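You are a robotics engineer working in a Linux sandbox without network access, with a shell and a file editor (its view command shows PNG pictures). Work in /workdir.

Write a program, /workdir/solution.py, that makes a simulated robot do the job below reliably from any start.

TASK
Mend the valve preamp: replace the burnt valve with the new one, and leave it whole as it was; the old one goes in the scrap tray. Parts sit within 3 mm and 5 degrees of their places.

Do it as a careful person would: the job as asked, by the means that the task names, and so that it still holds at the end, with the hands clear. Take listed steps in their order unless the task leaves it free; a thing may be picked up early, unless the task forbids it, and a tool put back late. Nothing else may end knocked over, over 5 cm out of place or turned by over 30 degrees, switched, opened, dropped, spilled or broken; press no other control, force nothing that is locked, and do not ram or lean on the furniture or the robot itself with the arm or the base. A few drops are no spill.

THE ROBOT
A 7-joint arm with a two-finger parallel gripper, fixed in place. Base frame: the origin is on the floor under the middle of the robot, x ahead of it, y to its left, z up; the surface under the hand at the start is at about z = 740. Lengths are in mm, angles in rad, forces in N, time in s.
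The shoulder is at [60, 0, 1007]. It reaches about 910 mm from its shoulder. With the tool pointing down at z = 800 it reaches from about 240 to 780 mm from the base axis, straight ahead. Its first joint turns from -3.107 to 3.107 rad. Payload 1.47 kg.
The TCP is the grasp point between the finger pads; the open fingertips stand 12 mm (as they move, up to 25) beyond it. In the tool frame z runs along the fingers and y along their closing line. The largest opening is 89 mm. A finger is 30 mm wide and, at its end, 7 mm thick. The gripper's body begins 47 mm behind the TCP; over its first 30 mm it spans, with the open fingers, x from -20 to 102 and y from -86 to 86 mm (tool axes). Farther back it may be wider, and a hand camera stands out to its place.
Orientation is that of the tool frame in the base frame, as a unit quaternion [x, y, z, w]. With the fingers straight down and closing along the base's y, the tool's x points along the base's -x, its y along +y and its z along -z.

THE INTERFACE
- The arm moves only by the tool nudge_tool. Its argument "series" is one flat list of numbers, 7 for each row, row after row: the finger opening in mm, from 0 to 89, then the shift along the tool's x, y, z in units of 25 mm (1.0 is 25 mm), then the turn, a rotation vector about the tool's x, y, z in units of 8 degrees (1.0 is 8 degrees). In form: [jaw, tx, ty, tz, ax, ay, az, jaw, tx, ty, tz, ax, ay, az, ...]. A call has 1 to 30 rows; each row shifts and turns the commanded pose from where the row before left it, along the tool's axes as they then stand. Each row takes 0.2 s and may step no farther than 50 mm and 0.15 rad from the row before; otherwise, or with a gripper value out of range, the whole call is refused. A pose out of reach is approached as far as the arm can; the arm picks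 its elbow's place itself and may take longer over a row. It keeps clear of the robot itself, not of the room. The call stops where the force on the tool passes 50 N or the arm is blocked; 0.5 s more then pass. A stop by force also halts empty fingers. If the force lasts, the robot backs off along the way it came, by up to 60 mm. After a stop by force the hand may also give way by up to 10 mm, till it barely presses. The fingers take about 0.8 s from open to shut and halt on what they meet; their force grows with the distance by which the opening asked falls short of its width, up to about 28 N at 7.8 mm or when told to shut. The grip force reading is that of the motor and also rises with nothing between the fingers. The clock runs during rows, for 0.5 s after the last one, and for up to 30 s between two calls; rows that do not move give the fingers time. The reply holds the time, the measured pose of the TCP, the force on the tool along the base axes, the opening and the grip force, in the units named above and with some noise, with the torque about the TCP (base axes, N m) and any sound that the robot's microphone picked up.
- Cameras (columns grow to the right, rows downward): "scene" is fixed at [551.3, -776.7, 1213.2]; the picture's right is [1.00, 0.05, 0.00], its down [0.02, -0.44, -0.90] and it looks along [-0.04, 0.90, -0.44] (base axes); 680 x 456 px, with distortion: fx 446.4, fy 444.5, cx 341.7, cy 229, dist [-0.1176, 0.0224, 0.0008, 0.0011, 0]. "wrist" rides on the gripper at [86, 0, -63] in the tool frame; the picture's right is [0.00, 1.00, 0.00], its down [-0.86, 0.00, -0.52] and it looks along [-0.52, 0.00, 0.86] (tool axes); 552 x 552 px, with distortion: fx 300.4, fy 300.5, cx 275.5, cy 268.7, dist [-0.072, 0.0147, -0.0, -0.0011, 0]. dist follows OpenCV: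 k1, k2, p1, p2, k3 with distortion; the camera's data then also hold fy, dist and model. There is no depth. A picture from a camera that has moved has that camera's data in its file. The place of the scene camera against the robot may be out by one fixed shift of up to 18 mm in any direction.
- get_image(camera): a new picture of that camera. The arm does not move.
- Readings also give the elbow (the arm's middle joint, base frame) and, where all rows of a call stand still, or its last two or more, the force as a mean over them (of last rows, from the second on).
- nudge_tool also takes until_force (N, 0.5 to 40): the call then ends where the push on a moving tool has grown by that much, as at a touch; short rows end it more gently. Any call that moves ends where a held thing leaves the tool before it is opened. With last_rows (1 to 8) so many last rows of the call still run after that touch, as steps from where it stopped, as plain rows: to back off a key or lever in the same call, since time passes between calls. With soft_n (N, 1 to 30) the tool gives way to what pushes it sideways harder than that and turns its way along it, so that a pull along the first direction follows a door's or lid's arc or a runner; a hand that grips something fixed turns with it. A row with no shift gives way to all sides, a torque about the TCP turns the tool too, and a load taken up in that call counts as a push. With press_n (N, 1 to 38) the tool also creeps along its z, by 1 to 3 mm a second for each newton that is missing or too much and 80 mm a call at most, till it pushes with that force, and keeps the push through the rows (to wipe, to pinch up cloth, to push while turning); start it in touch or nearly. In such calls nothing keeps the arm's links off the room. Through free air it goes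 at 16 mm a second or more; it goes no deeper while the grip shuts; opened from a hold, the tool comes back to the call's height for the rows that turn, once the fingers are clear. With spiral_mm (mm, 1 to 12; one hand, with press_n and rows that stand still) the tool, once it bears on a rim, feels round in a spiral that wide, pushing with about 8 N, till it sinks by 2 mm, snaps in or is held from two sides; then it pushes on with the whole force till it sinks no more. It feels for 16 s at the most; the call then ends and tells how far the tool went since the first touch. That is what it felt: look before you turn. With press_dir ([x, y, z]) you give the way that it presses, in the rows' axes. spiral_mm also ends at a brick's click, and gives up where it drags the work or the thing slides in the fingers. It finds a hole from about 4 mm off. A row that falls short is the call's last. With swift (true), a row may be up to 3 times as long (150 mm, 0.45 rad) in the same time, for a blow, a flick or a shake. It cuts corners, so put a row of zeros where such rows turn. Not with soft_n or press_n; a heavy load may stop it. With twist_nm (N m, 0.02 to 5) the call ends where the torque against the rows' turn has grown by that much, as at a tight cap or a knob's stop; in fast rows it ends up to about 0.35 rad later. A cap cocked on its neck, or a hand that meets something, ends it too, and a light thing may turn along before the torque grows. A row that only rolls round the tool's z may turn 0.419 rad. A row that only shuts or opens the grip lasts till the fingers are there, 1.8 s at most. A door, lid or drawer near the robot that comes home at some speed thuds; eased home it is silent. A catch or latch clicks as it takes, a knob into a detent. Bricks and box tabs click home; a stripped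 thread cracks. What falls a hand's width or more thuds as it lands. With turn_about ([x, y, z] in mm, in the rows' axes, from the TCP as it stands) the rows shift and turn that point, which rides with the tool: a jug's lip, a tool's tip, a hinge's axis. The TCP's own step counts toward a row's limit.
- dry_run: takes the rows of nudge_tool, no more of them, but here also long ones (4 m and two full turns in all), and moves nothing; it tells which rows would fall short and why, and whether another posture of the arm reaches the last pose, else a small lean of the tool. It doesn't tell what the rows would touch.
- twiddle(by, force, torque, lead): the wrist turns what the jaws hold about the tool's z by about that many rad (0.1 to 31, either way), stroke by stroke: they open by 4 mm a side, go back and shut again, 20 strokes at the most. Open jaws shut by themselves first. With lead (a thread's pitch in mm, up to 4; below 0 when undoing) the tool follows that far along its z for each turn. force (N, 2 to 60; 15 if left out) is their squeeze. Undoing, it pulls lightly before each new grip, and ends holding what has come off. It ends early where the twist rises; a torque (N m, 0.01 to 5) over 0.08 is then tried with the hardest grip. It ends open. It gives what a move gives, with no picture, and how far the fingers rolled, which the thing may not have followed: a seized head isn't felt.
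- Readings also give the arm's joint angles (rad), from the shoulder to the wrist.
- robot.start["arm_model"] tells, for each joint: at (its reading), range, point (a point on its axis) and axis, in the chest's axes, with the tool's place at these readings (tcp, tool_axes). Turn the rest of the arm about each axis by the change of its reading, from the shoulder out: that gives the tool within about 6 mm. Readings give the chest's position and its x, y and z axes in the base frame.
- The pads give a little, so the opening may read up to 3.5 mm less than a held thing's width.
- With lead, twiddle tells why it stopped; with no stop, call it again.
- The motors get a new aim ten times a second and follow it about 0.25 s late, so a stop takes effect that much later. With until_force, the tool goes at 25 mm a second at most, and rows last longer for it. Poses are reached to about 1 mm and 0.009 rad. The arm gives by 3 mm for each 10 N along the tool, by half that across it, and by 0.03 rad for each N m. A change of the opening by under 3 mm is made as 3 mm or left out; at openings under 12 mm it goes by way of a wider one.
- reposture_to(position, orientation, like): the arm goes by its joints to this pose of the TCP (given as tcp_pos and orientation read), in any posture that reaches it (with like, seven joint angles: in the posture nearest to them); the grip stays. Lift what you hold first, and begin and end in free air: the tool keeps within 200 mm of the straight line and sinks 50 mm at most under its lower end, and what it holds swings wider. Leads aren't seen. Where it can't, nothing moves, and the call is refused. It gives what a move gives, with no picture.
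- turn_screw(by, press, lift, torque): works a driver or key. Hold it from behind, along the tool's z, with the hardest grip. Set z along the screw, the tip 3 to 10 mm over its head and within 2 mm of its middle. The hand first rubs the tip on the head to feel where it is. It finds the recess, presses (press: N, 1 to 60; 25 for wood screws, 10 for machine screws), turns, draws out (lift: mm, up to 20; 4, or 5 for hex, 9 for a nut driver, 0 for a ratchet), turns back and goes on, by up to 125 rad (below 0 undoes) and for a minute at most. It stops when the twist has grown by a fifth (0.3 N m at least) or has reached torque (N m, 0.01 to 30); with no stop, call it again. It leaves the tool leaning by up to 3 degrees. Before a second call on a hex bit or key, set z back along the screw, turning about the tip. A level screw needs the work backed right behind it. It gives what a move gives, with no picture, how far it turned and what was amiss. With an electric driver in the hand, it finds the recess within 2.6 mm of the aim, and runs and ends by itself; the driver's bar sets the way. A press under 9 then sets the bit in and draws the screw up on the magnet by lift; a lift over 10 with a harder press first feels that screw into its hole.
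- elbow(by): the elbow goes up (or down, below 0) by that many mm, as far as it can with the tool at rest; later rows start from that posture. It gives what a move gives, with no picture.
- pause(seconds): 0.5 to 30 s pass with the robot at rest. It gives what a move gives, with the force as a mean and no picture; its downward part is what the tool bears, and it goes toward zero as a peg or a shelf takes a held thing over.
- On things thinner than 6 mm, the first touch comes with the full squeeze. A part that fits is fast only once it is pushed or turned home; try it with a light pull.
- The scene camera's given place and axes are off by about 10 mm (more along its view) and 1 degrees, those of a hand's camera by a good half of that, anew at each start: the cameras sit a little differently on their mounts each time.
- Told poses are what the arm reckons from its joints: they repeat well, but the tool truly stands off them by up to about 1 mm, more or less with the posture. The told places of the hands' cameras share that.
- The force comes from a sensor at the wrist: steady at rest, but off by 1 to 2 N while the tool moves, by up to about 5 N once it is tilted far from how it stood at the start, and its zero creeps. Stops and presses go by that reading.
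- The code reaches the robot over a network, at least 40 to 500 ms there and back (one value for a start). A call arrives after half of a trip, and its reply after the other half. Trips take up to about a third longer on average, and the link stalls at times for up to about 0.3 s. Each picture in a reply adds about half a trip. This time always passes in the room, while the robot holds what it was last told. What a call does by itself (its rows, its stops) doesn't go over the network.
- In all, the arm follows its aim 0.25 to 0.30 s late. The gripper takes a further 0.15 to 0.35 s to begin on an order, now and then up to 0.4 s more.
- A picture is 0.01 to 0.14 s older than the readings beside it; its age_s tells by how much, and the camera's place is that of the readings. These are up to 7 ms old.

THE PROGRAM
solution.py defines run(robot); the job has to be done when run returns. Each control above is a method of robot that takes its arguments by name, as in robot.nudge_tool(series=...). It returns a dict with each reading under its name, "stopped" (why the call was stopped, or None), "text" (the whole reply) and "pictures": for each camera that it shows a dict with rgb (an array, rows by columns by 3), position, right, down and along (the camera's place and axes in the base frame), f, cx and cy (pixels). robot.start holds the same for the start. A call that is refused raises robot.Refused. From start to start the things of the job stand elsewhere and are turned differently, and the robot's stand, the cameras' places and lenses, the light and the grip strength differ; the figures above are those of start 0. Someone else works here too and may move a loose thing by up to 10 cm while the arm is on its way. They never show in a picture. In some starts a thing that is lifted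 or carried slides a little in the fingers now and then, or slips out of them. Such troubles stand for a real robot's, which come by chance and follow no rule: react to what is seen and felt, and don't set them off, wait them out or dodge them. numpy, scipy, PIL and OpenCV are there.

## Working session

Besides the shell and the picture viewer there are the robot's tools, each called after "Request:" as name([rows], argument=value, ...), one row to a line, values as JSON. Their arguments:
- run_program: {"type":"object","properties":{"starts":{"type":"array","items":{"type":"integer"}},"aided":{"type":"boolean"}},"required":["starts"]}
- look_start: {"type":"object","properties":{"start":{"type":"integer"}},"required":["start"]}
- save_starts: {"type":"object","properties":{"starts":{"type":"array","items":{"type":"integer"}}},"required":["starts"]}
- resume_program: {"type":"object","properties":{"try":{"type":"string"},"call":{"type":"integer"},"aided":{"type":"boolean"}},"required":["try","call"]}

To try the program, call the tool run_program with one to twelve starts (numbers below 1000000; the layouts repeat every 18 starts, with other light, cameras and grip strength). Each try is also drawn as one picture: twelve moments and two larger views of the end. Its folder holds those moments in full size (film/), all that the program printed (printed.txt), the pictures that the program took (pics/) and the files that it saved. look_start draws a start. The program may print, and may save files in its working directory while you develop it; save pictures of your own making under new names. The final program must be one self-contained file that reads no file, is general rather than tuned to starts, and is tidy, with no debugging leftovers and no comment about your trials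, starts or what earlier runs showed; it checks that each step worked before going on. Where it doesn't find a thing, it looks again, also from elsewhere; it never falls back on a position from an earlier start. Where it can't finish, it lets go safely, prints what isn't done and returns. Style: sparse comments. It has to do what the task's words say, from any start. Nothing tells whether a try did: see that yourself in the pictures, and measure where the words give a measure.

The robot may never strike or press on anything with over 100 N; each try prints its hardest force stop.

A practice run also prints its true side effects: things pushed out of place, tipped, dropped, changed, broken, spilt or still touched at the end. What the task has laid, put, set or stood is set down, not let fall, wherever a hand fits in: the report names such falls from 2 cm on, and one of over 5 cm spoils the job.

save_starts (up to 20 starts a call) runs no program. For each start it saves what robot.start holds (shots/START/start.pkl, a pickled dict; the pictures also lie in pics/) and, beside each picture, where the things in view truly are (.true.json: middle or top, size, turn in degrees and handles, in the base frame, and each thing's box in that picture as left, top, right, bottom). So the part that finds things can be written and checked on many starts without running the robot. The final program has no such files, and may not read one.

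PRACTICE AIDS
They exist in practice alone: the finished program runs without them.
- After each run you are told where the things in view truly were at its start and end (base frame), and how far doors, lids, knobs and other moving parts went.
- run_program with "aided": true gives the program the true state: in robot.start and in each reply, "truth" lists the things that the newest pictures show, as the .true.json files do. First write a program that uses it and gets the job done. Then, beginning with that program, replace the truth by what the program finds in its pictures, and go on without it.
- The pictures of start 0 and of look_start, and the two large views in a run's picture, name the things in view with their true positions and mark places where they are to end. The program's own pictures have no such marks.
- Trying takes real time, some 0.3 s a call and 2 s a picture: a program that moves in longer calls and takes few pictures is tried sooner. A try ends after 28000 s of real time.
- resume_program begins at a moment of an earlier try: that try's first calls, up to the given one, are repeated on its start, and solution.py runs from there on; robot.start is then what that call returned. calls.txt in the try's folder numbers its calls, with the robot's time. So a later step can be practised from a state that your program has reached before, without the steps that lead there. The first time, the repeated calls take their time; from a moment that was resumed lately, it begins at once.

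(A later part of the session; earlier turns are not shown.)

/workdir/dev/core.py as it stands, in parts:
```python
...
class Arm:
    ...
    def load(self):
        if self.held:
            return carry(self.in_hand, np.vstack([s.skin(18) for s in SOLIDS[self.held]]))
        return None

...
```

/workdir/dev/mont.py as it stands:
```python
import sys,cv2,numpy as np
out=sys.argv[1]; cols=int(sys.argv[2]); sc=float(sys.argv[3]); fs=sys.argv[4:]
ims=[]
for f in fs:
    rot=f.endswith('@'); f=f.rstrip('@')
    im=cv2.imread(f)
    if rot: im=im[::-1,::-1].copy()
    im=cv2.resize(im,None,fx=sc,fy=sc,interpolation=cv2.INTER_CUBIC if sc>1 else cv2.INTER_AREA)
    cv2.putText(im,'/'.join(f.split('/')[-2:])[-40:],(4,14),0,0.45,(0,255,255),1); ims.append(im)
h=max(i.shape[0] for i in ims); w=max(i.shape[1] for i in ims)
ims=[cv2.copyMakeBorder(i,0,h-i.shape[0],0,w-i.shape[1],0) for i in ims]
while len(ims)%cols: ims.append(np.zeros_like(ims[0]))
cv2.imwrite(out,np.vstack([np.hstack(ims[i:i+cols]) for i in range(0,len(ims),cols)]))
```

View /workdir/m.png

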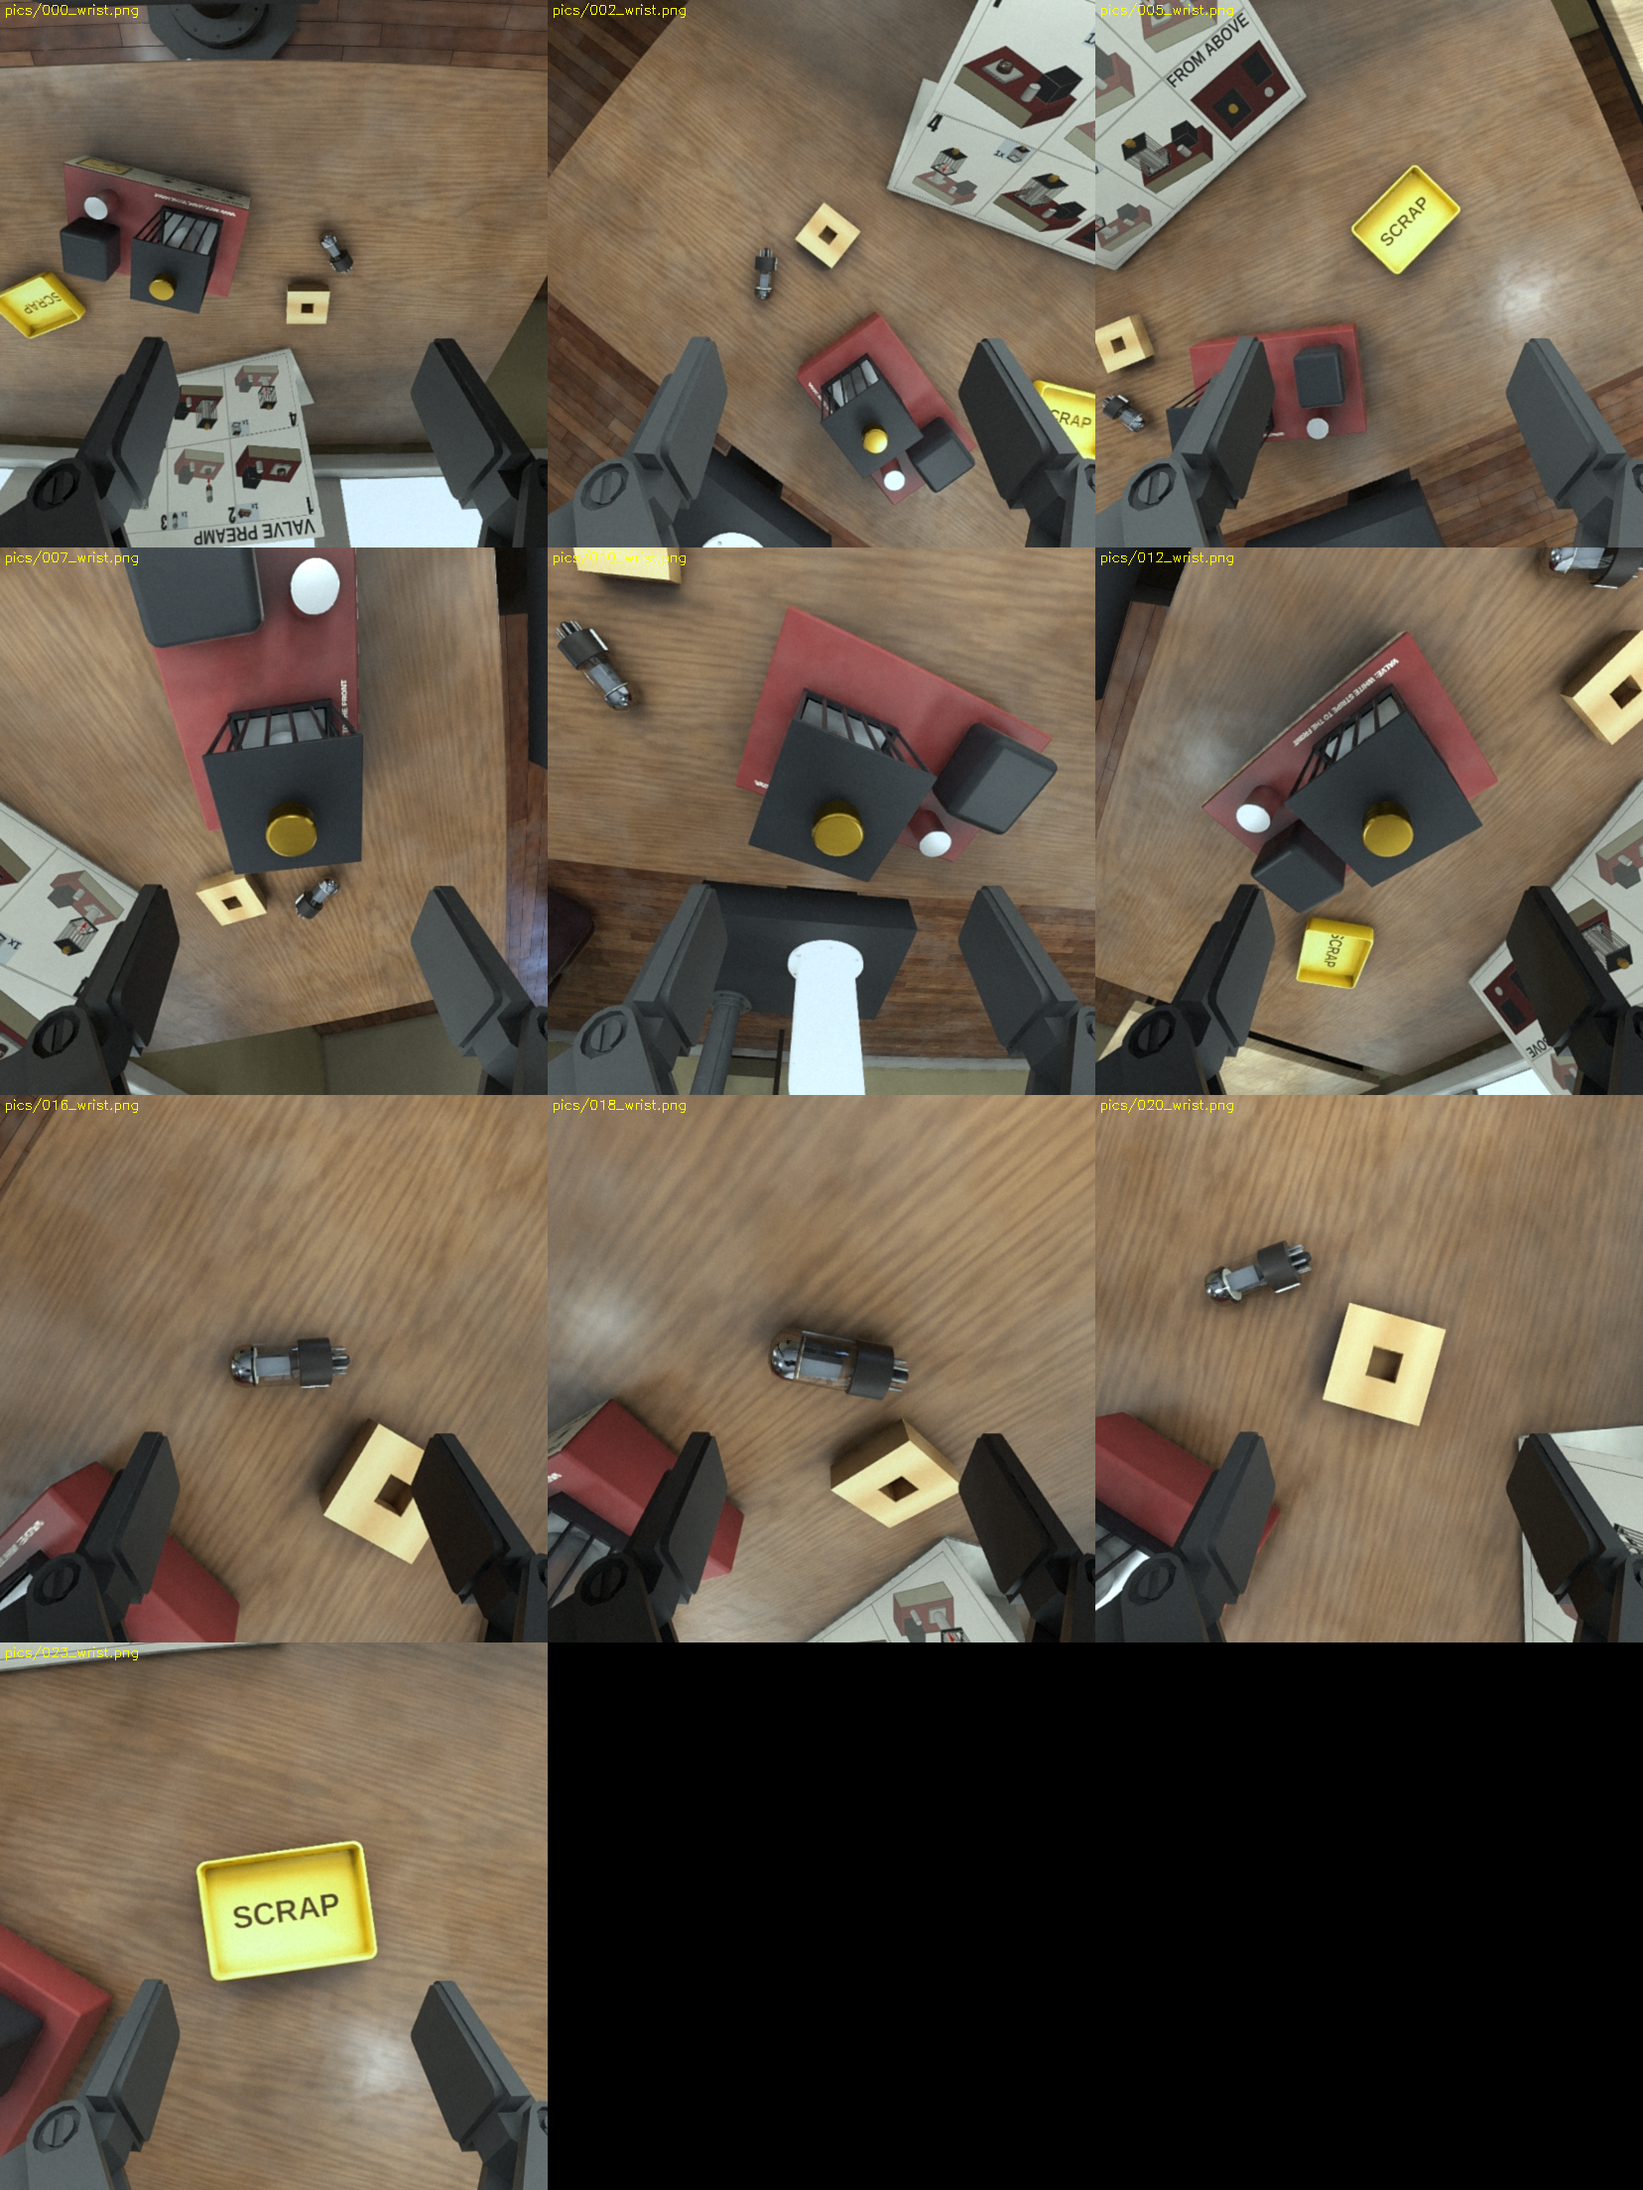

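View /workdir/m_scene0.png

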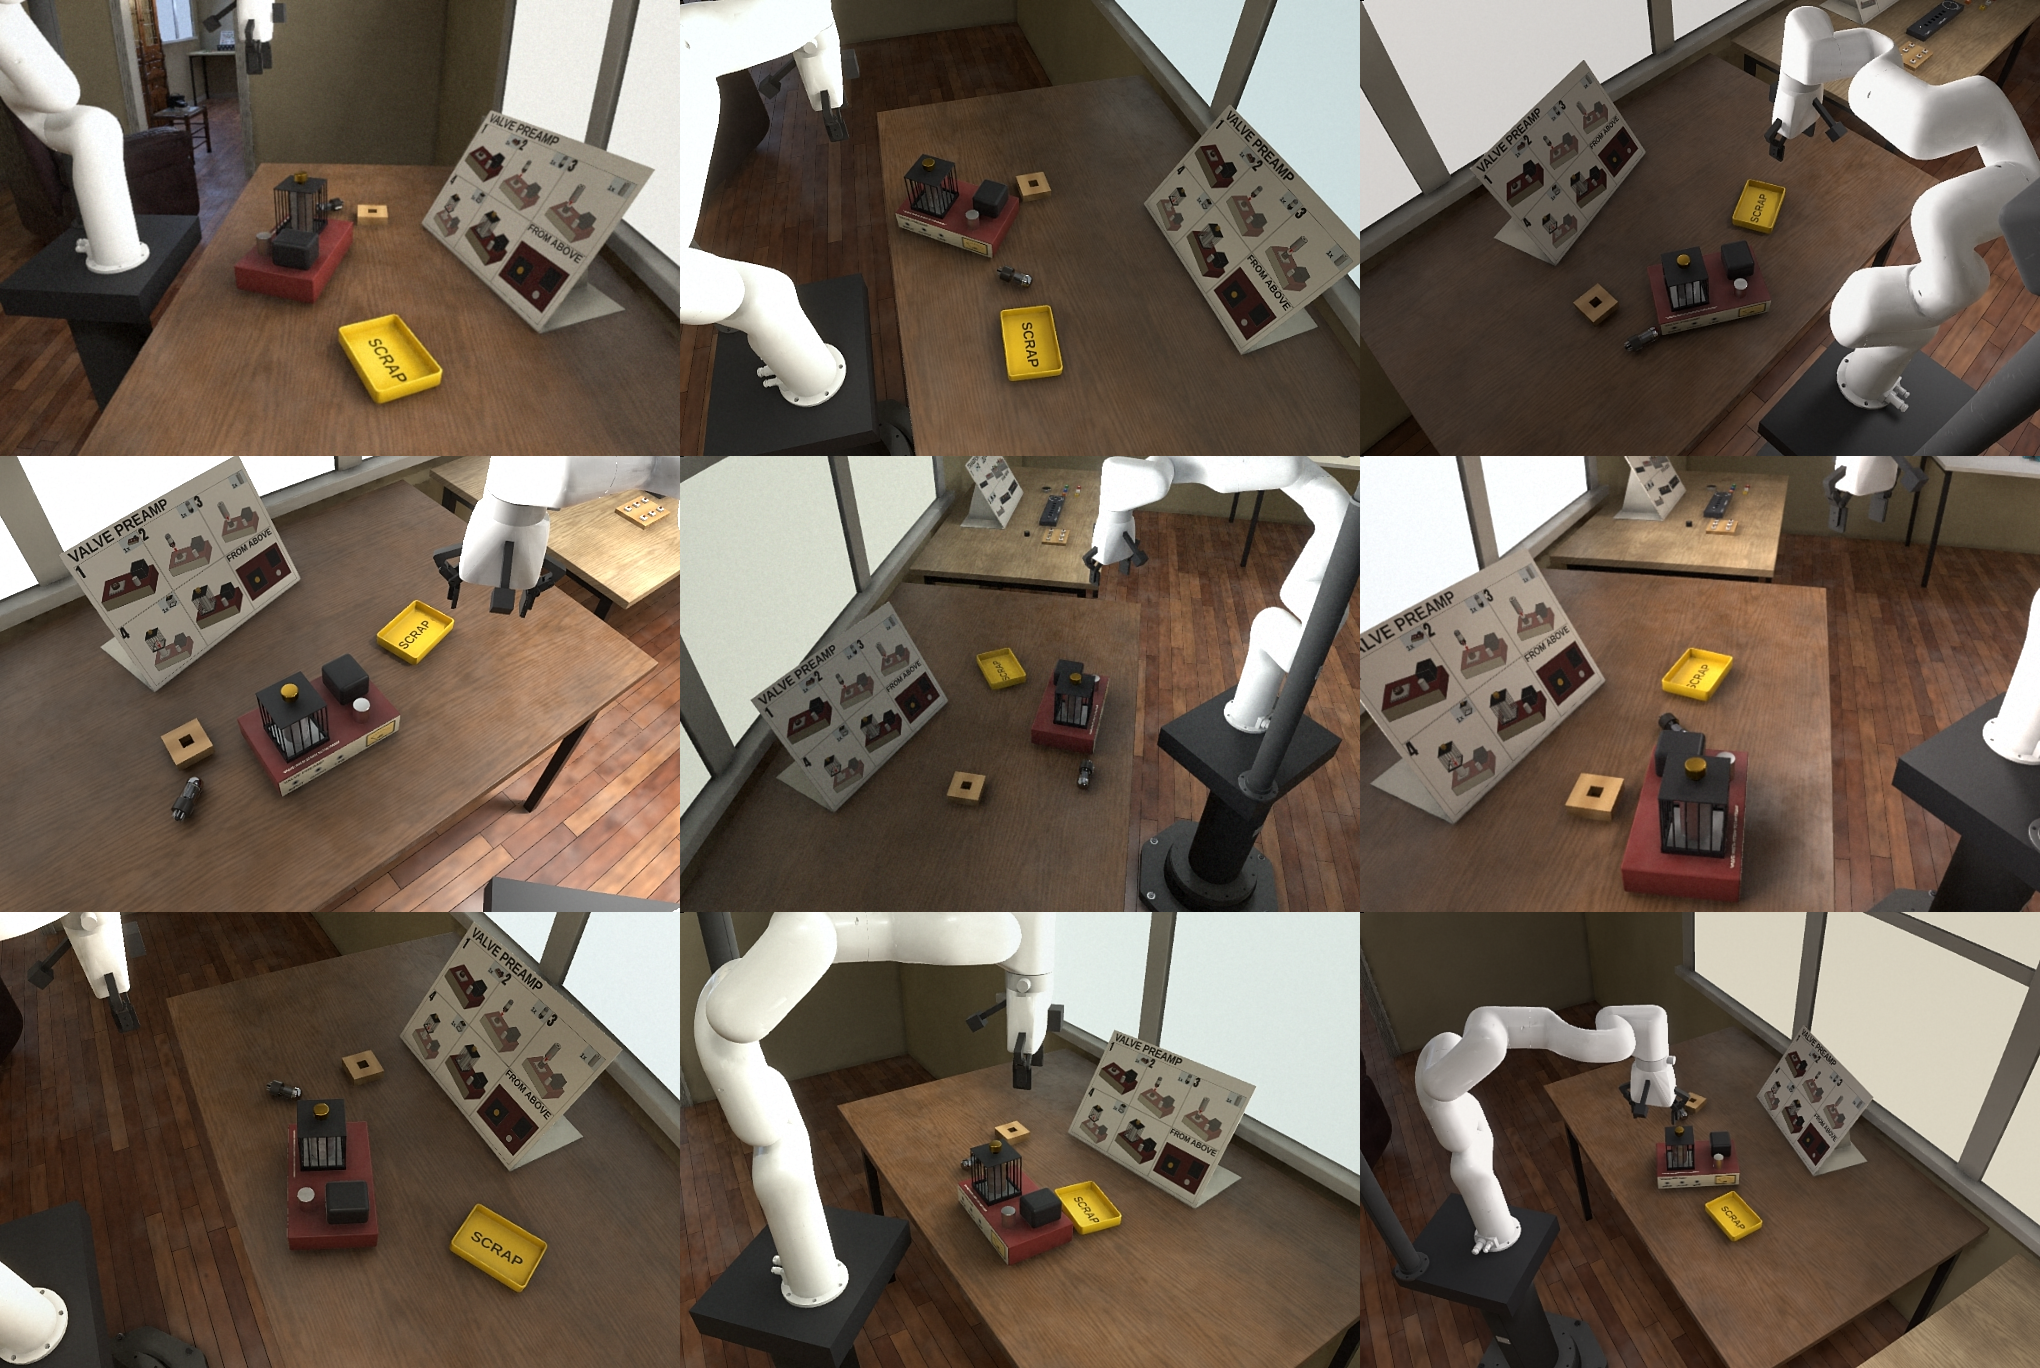

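```bash
cd /workdir; ls runs/003_start0 runs/004_start0 runs/005_start0 runs/008_start0 runs/00{3,4,5,8}_start0/pics | grep -v json; cat dev/base0.py | head -80
```

```text
runs/003_start0:
board.pkl
board.png
board2.pkl
board2.png
board3.pkl
board3.png
calls.txt
film
film.png
h1.pkl
h1.png
pics
pre1.pkl
pre1.png
printed.txt
solution.py
v1.pkl
v1.png

runs/003_start0/pics:
000_scene.png
000_wrist.png
002_wrist.png
005_wrist.png
007_wrist.png
011_wrist.png
016_wrist.png
018_wrist.png

runs/004_start0:
a0.pkl
a0.png
a1.pkl
a1.png
a2.pkl
a2.png
a3.pkl
a3.png
a4.pkl
a4.png
a4s.pkl
a4s.png
b0.pkl
b0.png
b1.pkl
b1.png
b2.pkl
b2.png
b3.pkl
b3.png
b4.pkl
b4.png
b4s.pkl
b4s.png
c0.pkl
c0.png
c1.pkl
c1.png
calls.txt
film
film.png
pics
printed.txt
solution.py

runs/004_start0/pics:
000_scene.png
000_wrist.png
002_wrist.png
007_wrist.png
009_wrist.png
015_wrist.png
017_wrist.png
018_scene.png
028_wrist.png
030_wrist.png
032_wrist.png
038_wrist.png
045_wrist.png
046_scene.png
056_wrist.png
058_wrist.png

runs/005_start0:
calls.txt
d0.pkl
d0.png
d1.pkl
d1.png
d2.pkl
d2.png
d3.pkl
d3.png
d4.pkl
d4.png
d5.pkl
d5.png
d6.pkl
d6.png
d7.pkl
d7.png
e0.pkl
e0.png
e1.pkl
e1.png
e2.pkl
e2.png
film
film.png
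pics
printed.txt
solution.py

runs/005_start0/pics:
060_wrist.png
064_wrist.png
067_wrist.png
076_wrist.png
078_wrist.png
081_wrist.png
084_wrist.png
086_wrist.png
088_wrist.png
092_wrist.png
094_wrist.png
096_wrist.png

runs/008_start0:
calls.txt
film
film.png
g0.pkl
g0.png
g1.pkl
g1.png
g2.pkl
g2.png
g3_-2_2_0.pkl
g3_-2_2_0.png
g3_0_-2_0.pkl
g3_0_-2_0.png
g3_0_0_0.pkl
g3_0_0_0.png
g3_0_0_15.pkl
g3_0_0_15.png
g3_1_0_0.pkl
g3_1_0_0.png
g3_3_0_0.pkl
g3_3_0_0.png
pics
printed.txt
solution.py

runs/008_start0/pics:
000_scene.png
000_wrist.png
007_wrist.png
077_wrist.png
082_wrist.png
094_wrist.png
104_wrist.png
113_wrist.png
122_wrist.png
131_wrist.png
140_wrist.png
import numpy as np, cv2, pickle
from scipy.spatial.transform import Rotation as Rot
np.set_printoptions(precision=2,suppress=True,linewidth=200)
def unit(v):
    v=np.asarray(v,float); return v/np.linalg.norm(v)
def Rz(a): return Rot.from_euler('z',a).as_matrix()
def Ry(a): return Rot.from_euler('y',a).as_matrix()
DOWN=np.diag([-1.,1,-1])
r=np.radians
z=lambda h:np.array([0,0,h],float)
class Arm:
    def __init__(s,robot,jaw=89):
        s.r=robot; s.jaw=jaw; s.take(robot.start); s.sync()
    def sync(s): s.cp,s.cR=s.p.copy(),s.R.copy()
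    def take(s,o):
        s.o=o; s.p=np.array(o['tcp_pos'],float); s.R=Rot.from_quat(o['orientation']).as_matrix(); return o
    def rows(s,p,R,step=40,ang=0.13):
        d=np.asarray(p,float)-s.cp; rv=Rot.from_matrix(s.cR.T@R).as_rotvec()
        n=int(max(1,np.ceil(np.linalg.norm(d)/step),np.ceil(np.linalg.norm(rv)/ang)))
        out=[];Rc=s.cR
        for i in range(n):
            out.append([s.jaw,*(Rc.T@d/n/25),*(rv/n/np.radians(8))]); Rc=Rc@Rot.from_rotvec(rv/n).as_matrix()
        return out
    def move(s,p,R=None,step=40,ang=0.13,**kw):
        R=s.cR if R is None else R; p=np.array(p,float)
        rows=s.rows(p,R,step,ang)
        for i in range(0,len(rows),30):
            o=s.take(s.r.nudge_tool(series=[float(x) for r in rows[i:i+30] for x in r],**kw))
            if o['stopped']: break
        s.cp,s.cR=p,R
        if o['stopped'] or kw.get('press_n') or kw.get('soft_n'): s.sync()
        print('move',np.array(p),'err',s.p-p,np.degrees(Rot.from_matrix(s.R@R.T).as_rotvec()),'F',o['force'],'M',o['moment'],'w',o['width'],o['grip_force'],(o['stopped'] or '')[:150],'t',o['time'],[k+str(v) for k,v in o.items() if 'sound' in k or 'hear' in k])
        return o
    def fine(s,p,R=None):
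        R=s.cR if R is None else R; p=np.array(p,float)
        s.move(p,R)
        s.move(s.cp+p-s.p,R@s.R.T@s.cR); print('   fine',s.p-p,np.degrees(Rot.from_matrix(s.R@R.T).as_rotvec()))
    def grip(s,w,n=1):
        s.jaw=w; o=s.take(s.r.nudge_tool(series=[float(w),0,0,0,0,0,0]*n)); print('grip',w,o['width'],o['grip_force'],o['force'],s.p); return o
    def pic(s,name,cam='wrist'):
        o=s.r.get_image(camera=cam); o['arm']=(s.p,s.R); o['width']=s.o['width']; pickle.dump(o,open(f'{name}.pkl','wb')); cv2.imwrite(f'{name}.png',o['pictures'][cam]['rgb'][...,::-1]); return o
    def truth(s,name):
        for t in s.o.get('truth',[]):
            if t['name']==name: return t
CP=np.array([86.,0,-63]); CA=unit([-0.517,0,0.856])
def view(target,az,el,dist):
    """camera looks along azimuth az, pitched el below the horizon"""
    R=Rz(az)@Rot.from_euler('y',-(np.radians(58.9)-el)).as_matrix()@DOWN
    cam=np.asarray(target,float)-dist*(R@CA)
    return cam-R@CP,R
def still(a,n,**kw):
    o=a.take(a.r.nudge_tool(series=[float(a.jaw),0,0,0,0,0,0]*n,**kw)); a.sync(); print('still',kw,a.p,o['force'],o['moment'],o.get('heard'),o['time'],[l for l in o['text'].split('\n') if not l.startswith(('time','tcp','orie','force','moment','width','grip_f','joint','elbow','chest'))])
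```

```bash
cd /workdir; R=runs/004_start0; S=runs/005_start0; python3 dev/mont.py m.png 4 0.9 $R/a1.png $R/a2.png $R/a3.png $R/a4.png $R/b0.png $R/b1.png $R/b2.png $R/b3.png $R/b4.png $R/c0.png $R/c1.png $S/d0.png $S/d1.png $S/d2.png $S/d3.png $S/d4.png; python3 dev/mont.py m2.png 4 0.9 $S/d5.png $S/d6.png $S/d7.png $S/e0.png $S/e1.png $S/e2.png runs/008_start0/g0.png runs/008_start0/g1.png
```

```text
(no output)
```

View /workdir/m.png

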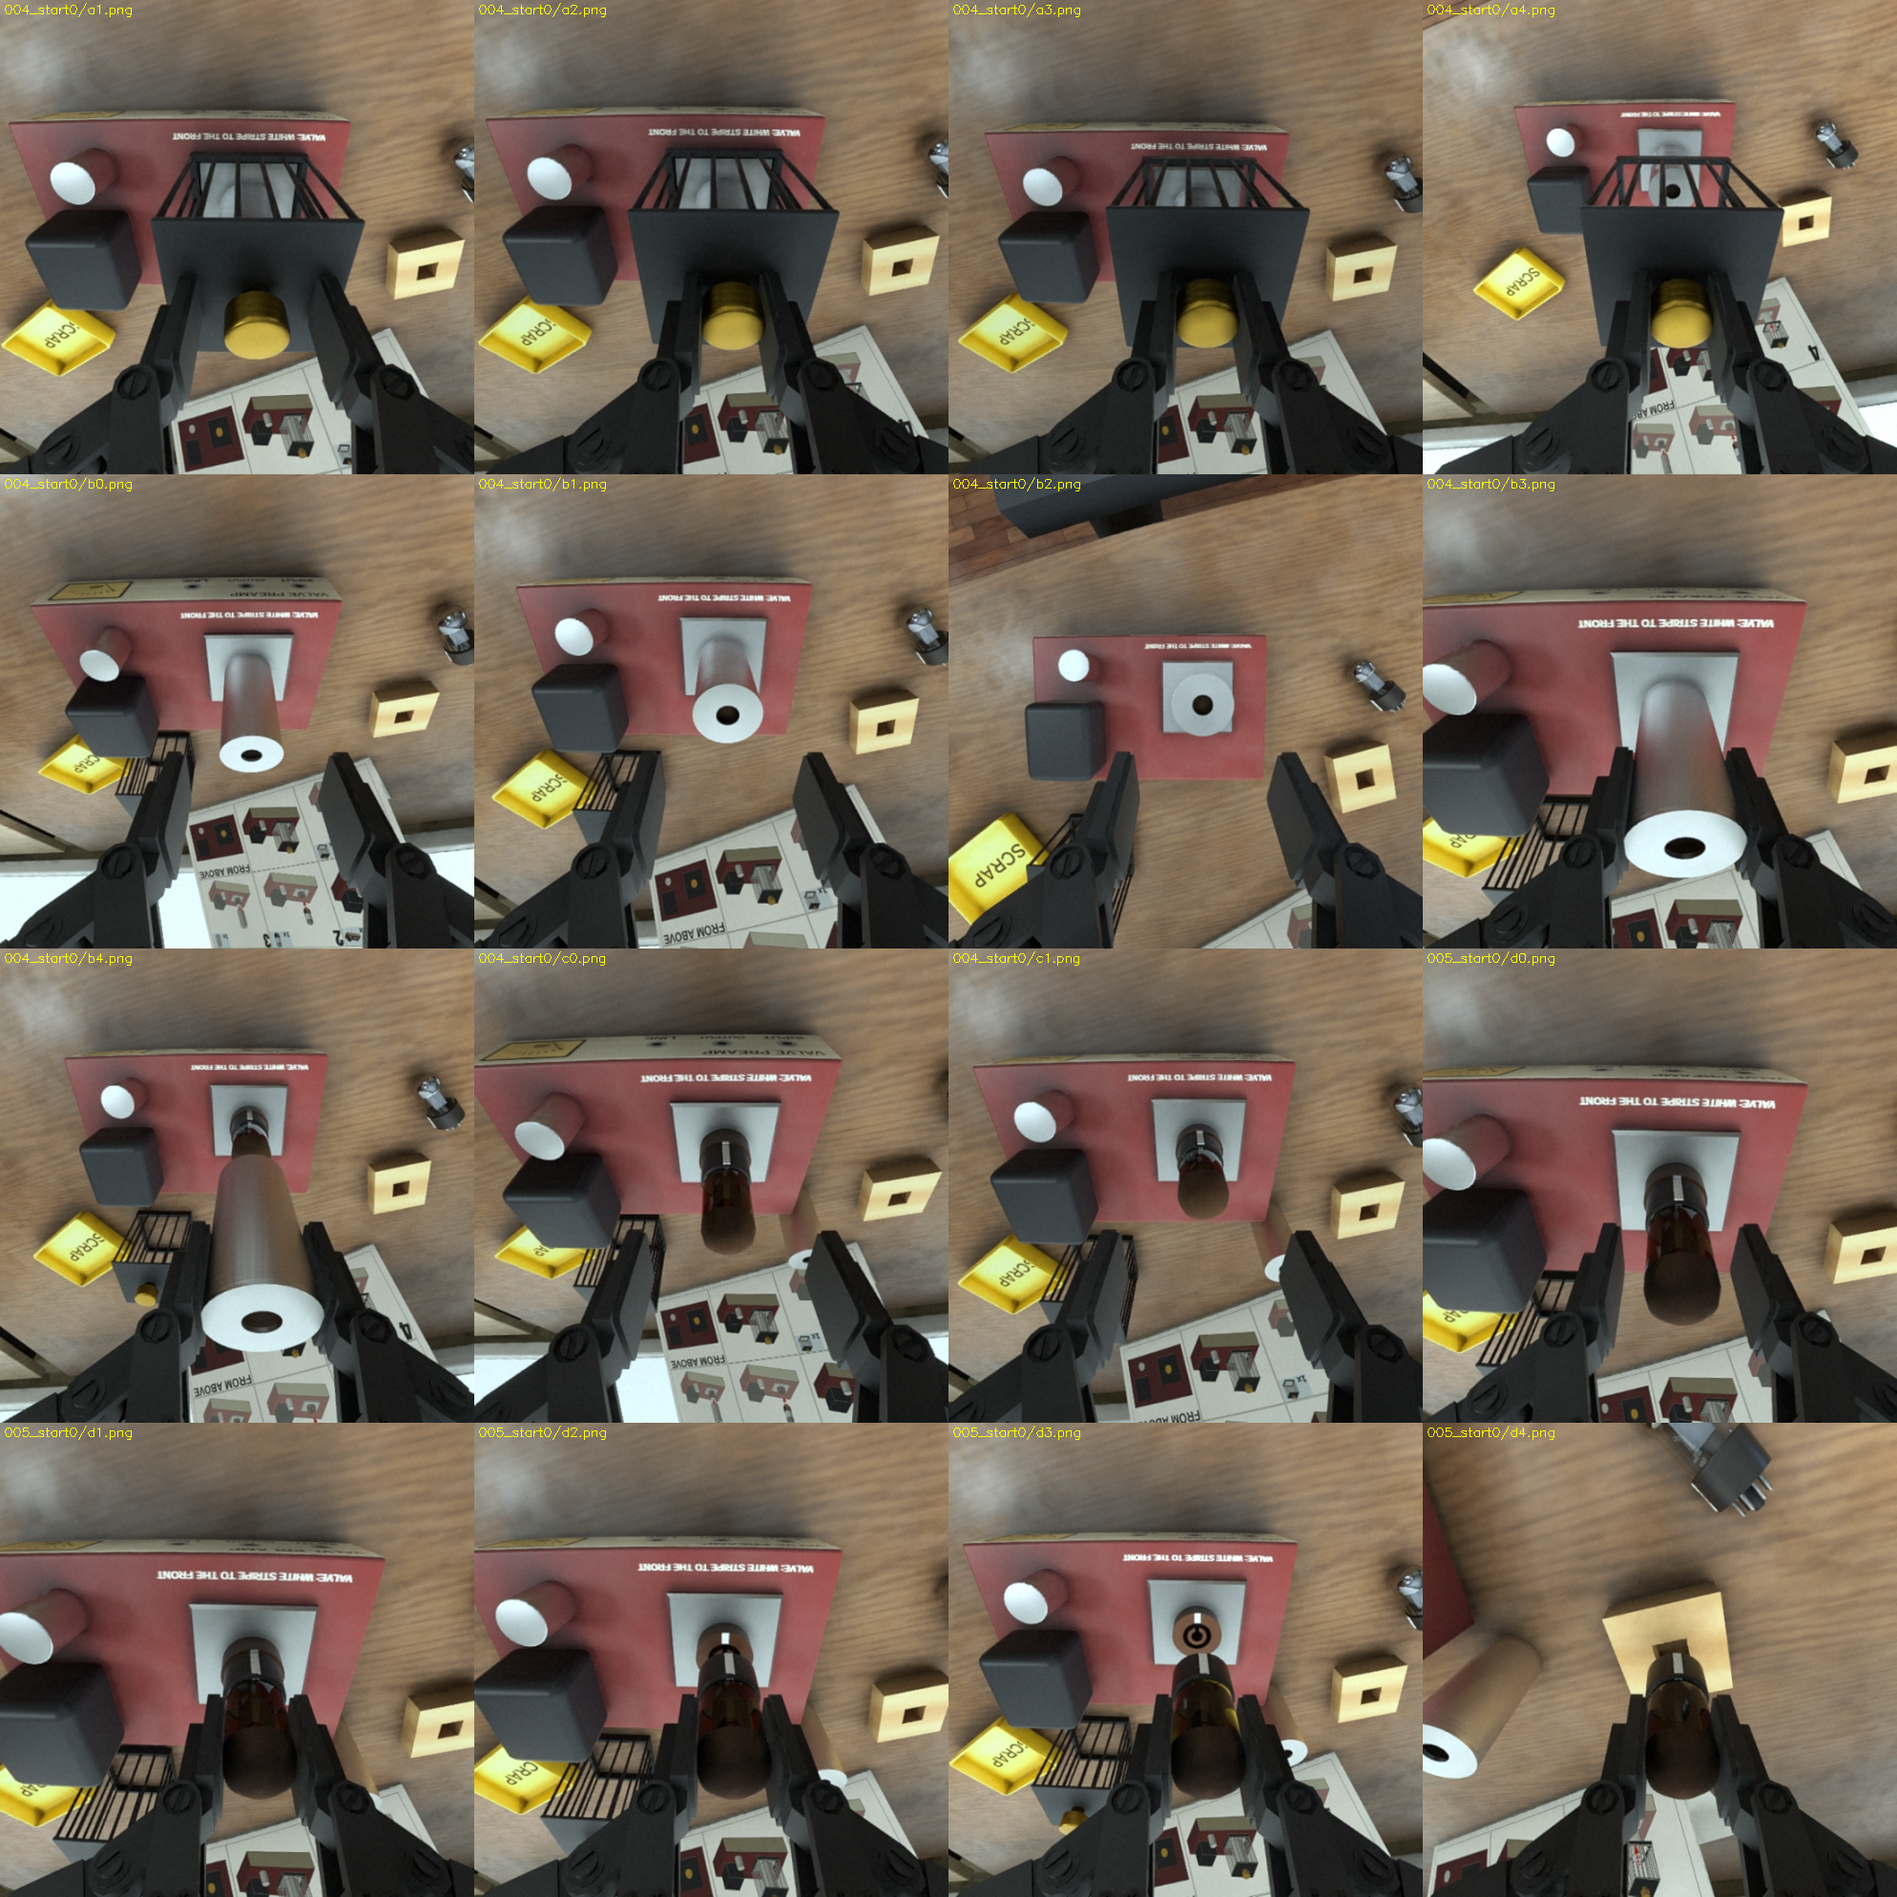

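View /workdir/m2.png

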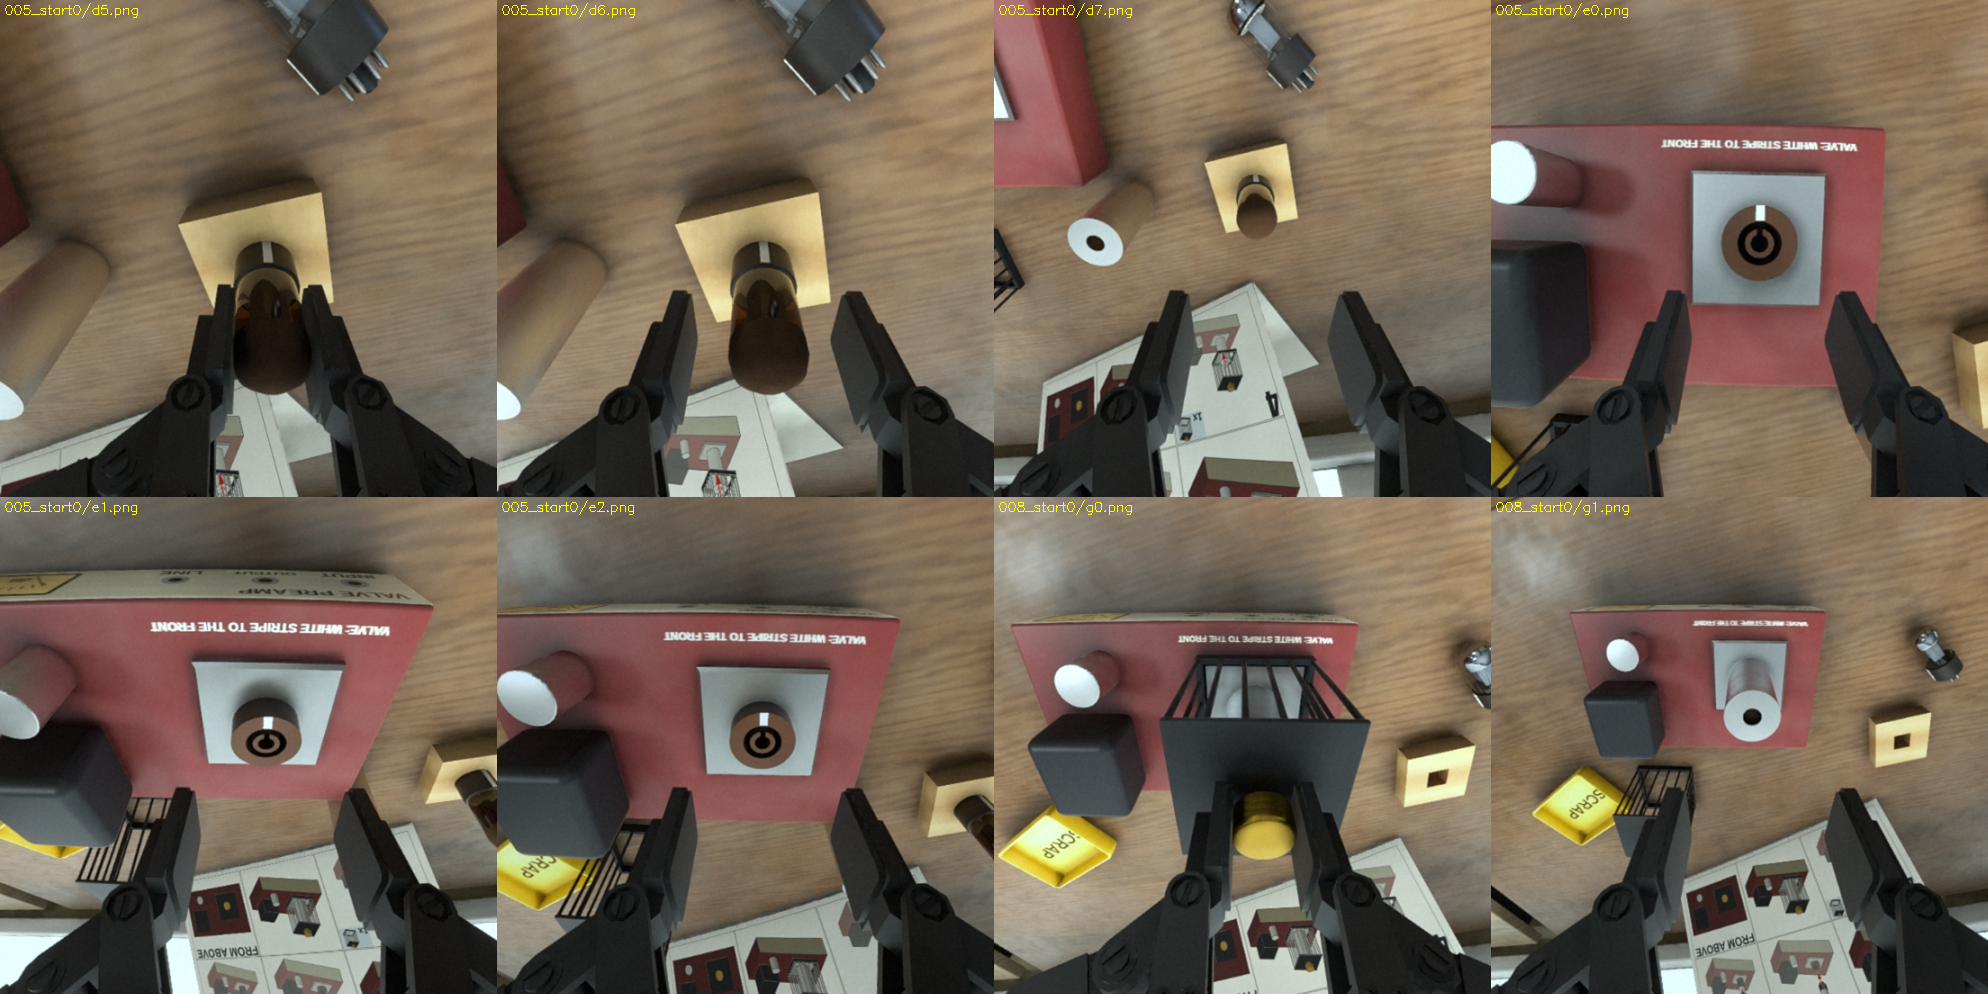

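```bash
cd /workdir; cat > dev/data.py <<'E'
import sys,glob,pickle,json,re
sys.path.insert(0,'/workdir/dev')
import numpy as np
np.set_printoptions(precision=2,suppress=True,linewidth=200)
def logs():
    out={}
    for f in glob.glob('/workdir/runs/01[1-4]_start*/log.pkl'):
        k=int(re.search(r'start(\d+)',f).group(1)); out[k]=pickle.load(open(f,'rb'))
    return dict(sorted(out.items()))
def truths(d):
    tr={}
    for ts in [d['start']['truth']]+[e['truth'] or [] for e in d['log']]:
        for t in ts:
            if 'centre' in t or t['name'] not in tr: tr[t['name']]=t
    return tr
E
python3 - <<'E'
import sys; sys.path.insert(0,'/workdir/dev')
from data import *
for k,d in logs().items():
    tr=truths(d); s=f'{k:2d} tcp {np.array(d["start"]["tcp_pos"])} '
    for n in ['guard cage','new valve','valve holder','scrap tray','preamp leaflet']:
        if n in tr:
            t=tr[n]; c=np.array(t.get('centre') or t['top'])[:2]-[60,0]; az=np.degrees(np.arctan2(c[1],c[0]))
            s+=f' | {n[-5:]} r{np.hypot(*c):4.0f} az{az:4.0f} yaw{(t["yaw"]-az+180)%360-180:5.0f}'
    print(s)
print(tr)
E
```

```text
 0 tcp [ 351.2  171.  1102.3]  |  cage r 387 az   7 yaw -112 | valve r 498 az  31 yaw -100 | older r 574 az  23 yaw -113 |  tray r 605 az -27 yaw  -40 | aflet r 807 az   2 yaw  -73
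 1 tcp [ 206.3  302.4 1080.6]  |  cage r 441 az  49 yaw  -86 | valve r 434 az  16 yaw   22 | older r 646 az  35 yaw -125 |  tray r 413 az  -5 yaw  -92 | aflet r 884 az   3 yaw  -90
 2 tcp [ 431.7 -166.7 1042.1]  |  cage r 410 az  18 yaw -140 | valve r 470 az  33 yaw  -60 | older r 595 az  27 yaw -117 |  tray r 495 az -23 yaw  -42 | aflet r 847 az   7 yaw  -79
 3 tcp [ 450.4  287.1 1026.1]  |  cage r 615 az  64 yaw -110 | valve r 723 az  79 yaw   -7 | older r 787 az  72 yaw -117 |  tray r 695 az  34 yaw  -64 | aflet r1021 az  56 yaw  -85
 4 tcp [ 417.8  198.4 1049.1]  |  cage r 461 az  61 yaw -110 | valve r 482 az  80 yaw  129 | older r 742 az  74 yaw -119 |  tray r 670 az  39 yaw  -52 | aflet r 968 az  60 yaw -125
 5 tcp [ 361.2  177.7 1094.8]  |  cage r 627 az  78 yaw -119 | valve r 620 az  53 yaw -156 | older r 746 az  66 yaw -111 |  tray r 612 az  35 yaw  -93 | aflet r 940 az  53 yaw -113
 6 tcp [ 369.1  292.3 1076.6]  |  cage r 568 az  11 yaw -120 | valve r 633 az  30 yaw    4 | older r 797 az  24 yaw -114 |  tray r 790 az -12 yaw  -47 | aflet r 983 az  11 yaw  -97
 7 tcp [ 420.5  240.3 1116.4]  |  cage r 410 az  47 yaw  -94 | valve r 489 az  69 yaw -106 | older r 653 az  69 yaw -114 |  tray r 583 az  36 yaw  -91 | aflet r 856 az  45 yaw  -83
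 8 tcp [ 265.3 -408.7 1080.8]  |  cage r 550 az -50 yaw  -22 | valve r 717 az -29 yaw  -37 | older r 781 az -29 yaw  -81 |  tray r 649 az -71 yaw  -62 | aflet r1023 az -50 yaw  -96
 9 tcp [ 385.8  -21.3 1095.8]  |  cage r 483 az  -5 yaw  -73 | valve r 699 az   8 yaw -148 | older r 715 az  18 yaw -108 |  tray r 748 az -22 yaw  -65 | aflet r 897 az   1 yaw  -98
11 tcp [ 110.3  376.7 1054.6]  |  cage r 438 az  62 yaw  -99 | valve r 518 az  73 yaw  146 | older r 675 az  73 yaw -118 |  tray r 593 az  26 yaw  -68 | aflet r 846 az  54 yaw  -96
13 tcp [ 345.6  406.3 1026.3]  |  cage r 415 az  52 yaw  -72 | valve r 522 az  75 yaw  -41 | older r 719 az  71 yaw -116 |  tray r 766 az  33 yaw  -89 | aflet r 915 az  58 yaw -117
14 tcp [ 434.5  310.4 1033. ]  |  cage r 490 az  37 yaw  -74 | valve r 479 az  54 yaw   83 | older r 729 az  62 yaw -107 |  tray r 753 az  27 yaw  -68 | aflet r 952 az  42 yaw  -75
15 tcp [ 359.4  291.5 1096.9]  |  cage r 611 az  81 yaw -123 | valve r 745 az  73 yaw  176 | older r 821 az  76 yaw -145 |  tray r 518 az  51 yaw  -80 | aflet r 948 az  54 yaw -117
16 tcp [ 239.4  364.3 1087.1]  |  cage r 509 az  25 yaw -109 | valve r 674 az   7 yaw  148 | older r 653 az  15 yaw -105 |  tray r 506 az  -7 yaw -161 | aflet r 851 az  -1 yaw  -77
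17 tcp [ 473.   -96.1 1043.6]  |  cage r 437 az   6 yaw -101 | valve r 648 az  22 yaw  165 | older r 731 az  30 yaw -120 |  tray r 678 az   2 yaw -115 | aflet r 938 az  12 yaw  -89
{'valve preamp': {'name': 'valve preamp', 'centre': [501.0, -2.0, 792.0], 'size': [240.0, 150.0, 104.0], 'yaw': -95.0, 'tilt': 0, 'foot_top_z': [740.0, 844.0]}, 'new valve': {'name': 'new valve', 'centre': [662.0, 240.0, 755.0], 'size': [32.0, 32.0, 79.0], 'yaw': -173.0, 'tilt': 92, 'foot_top_z': [736.0, 775.0]}, 'shield can': {'name': 'shield can', 'centre': [494.0, 49.0, 843.0], 'size': [41.0, 41.0, 86.0], 'yaw': -95.0, 'tilt': 0, 'foot_top_z': [800.0, 886.0]}, 'guard cage': {'name': 'guard cage', 'centre': [494.0, 49.0, 855.0], 'size': [81.0, 81.0, 122.0], 'yaw': -95.0, 'tilt': 0, 'foot_top_z': [794.0, 916.0]}, 'scrap tray': {'name': 'scrap tray', 'centre': [738.0, 22.0, 752.0], 'size': [140.0, 100.0, 25.0], 'yaw': -113.0, 'tilt': 0, 'foot_top_z': [740.0, 765.0]}, 'valve holder': {'name': 'valve holder', 'centre': [690.0, 370.0, 751.0], 'size': [70.0, 70.0, 22.0], 'yaw': -90.0, 'tilt': 0, 'foot_top_z': [740.0, 762.0]}, 'preamp leaflet': {'name': 'preamp leaflet', 'centre': [977.0, 199.0, 873.0], 'size': [420.0, 193.0, 265.0], 'yaw': -77.0, 'tilt': 0, 'foot_top_z': [740.0, 1005.0]}}
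```

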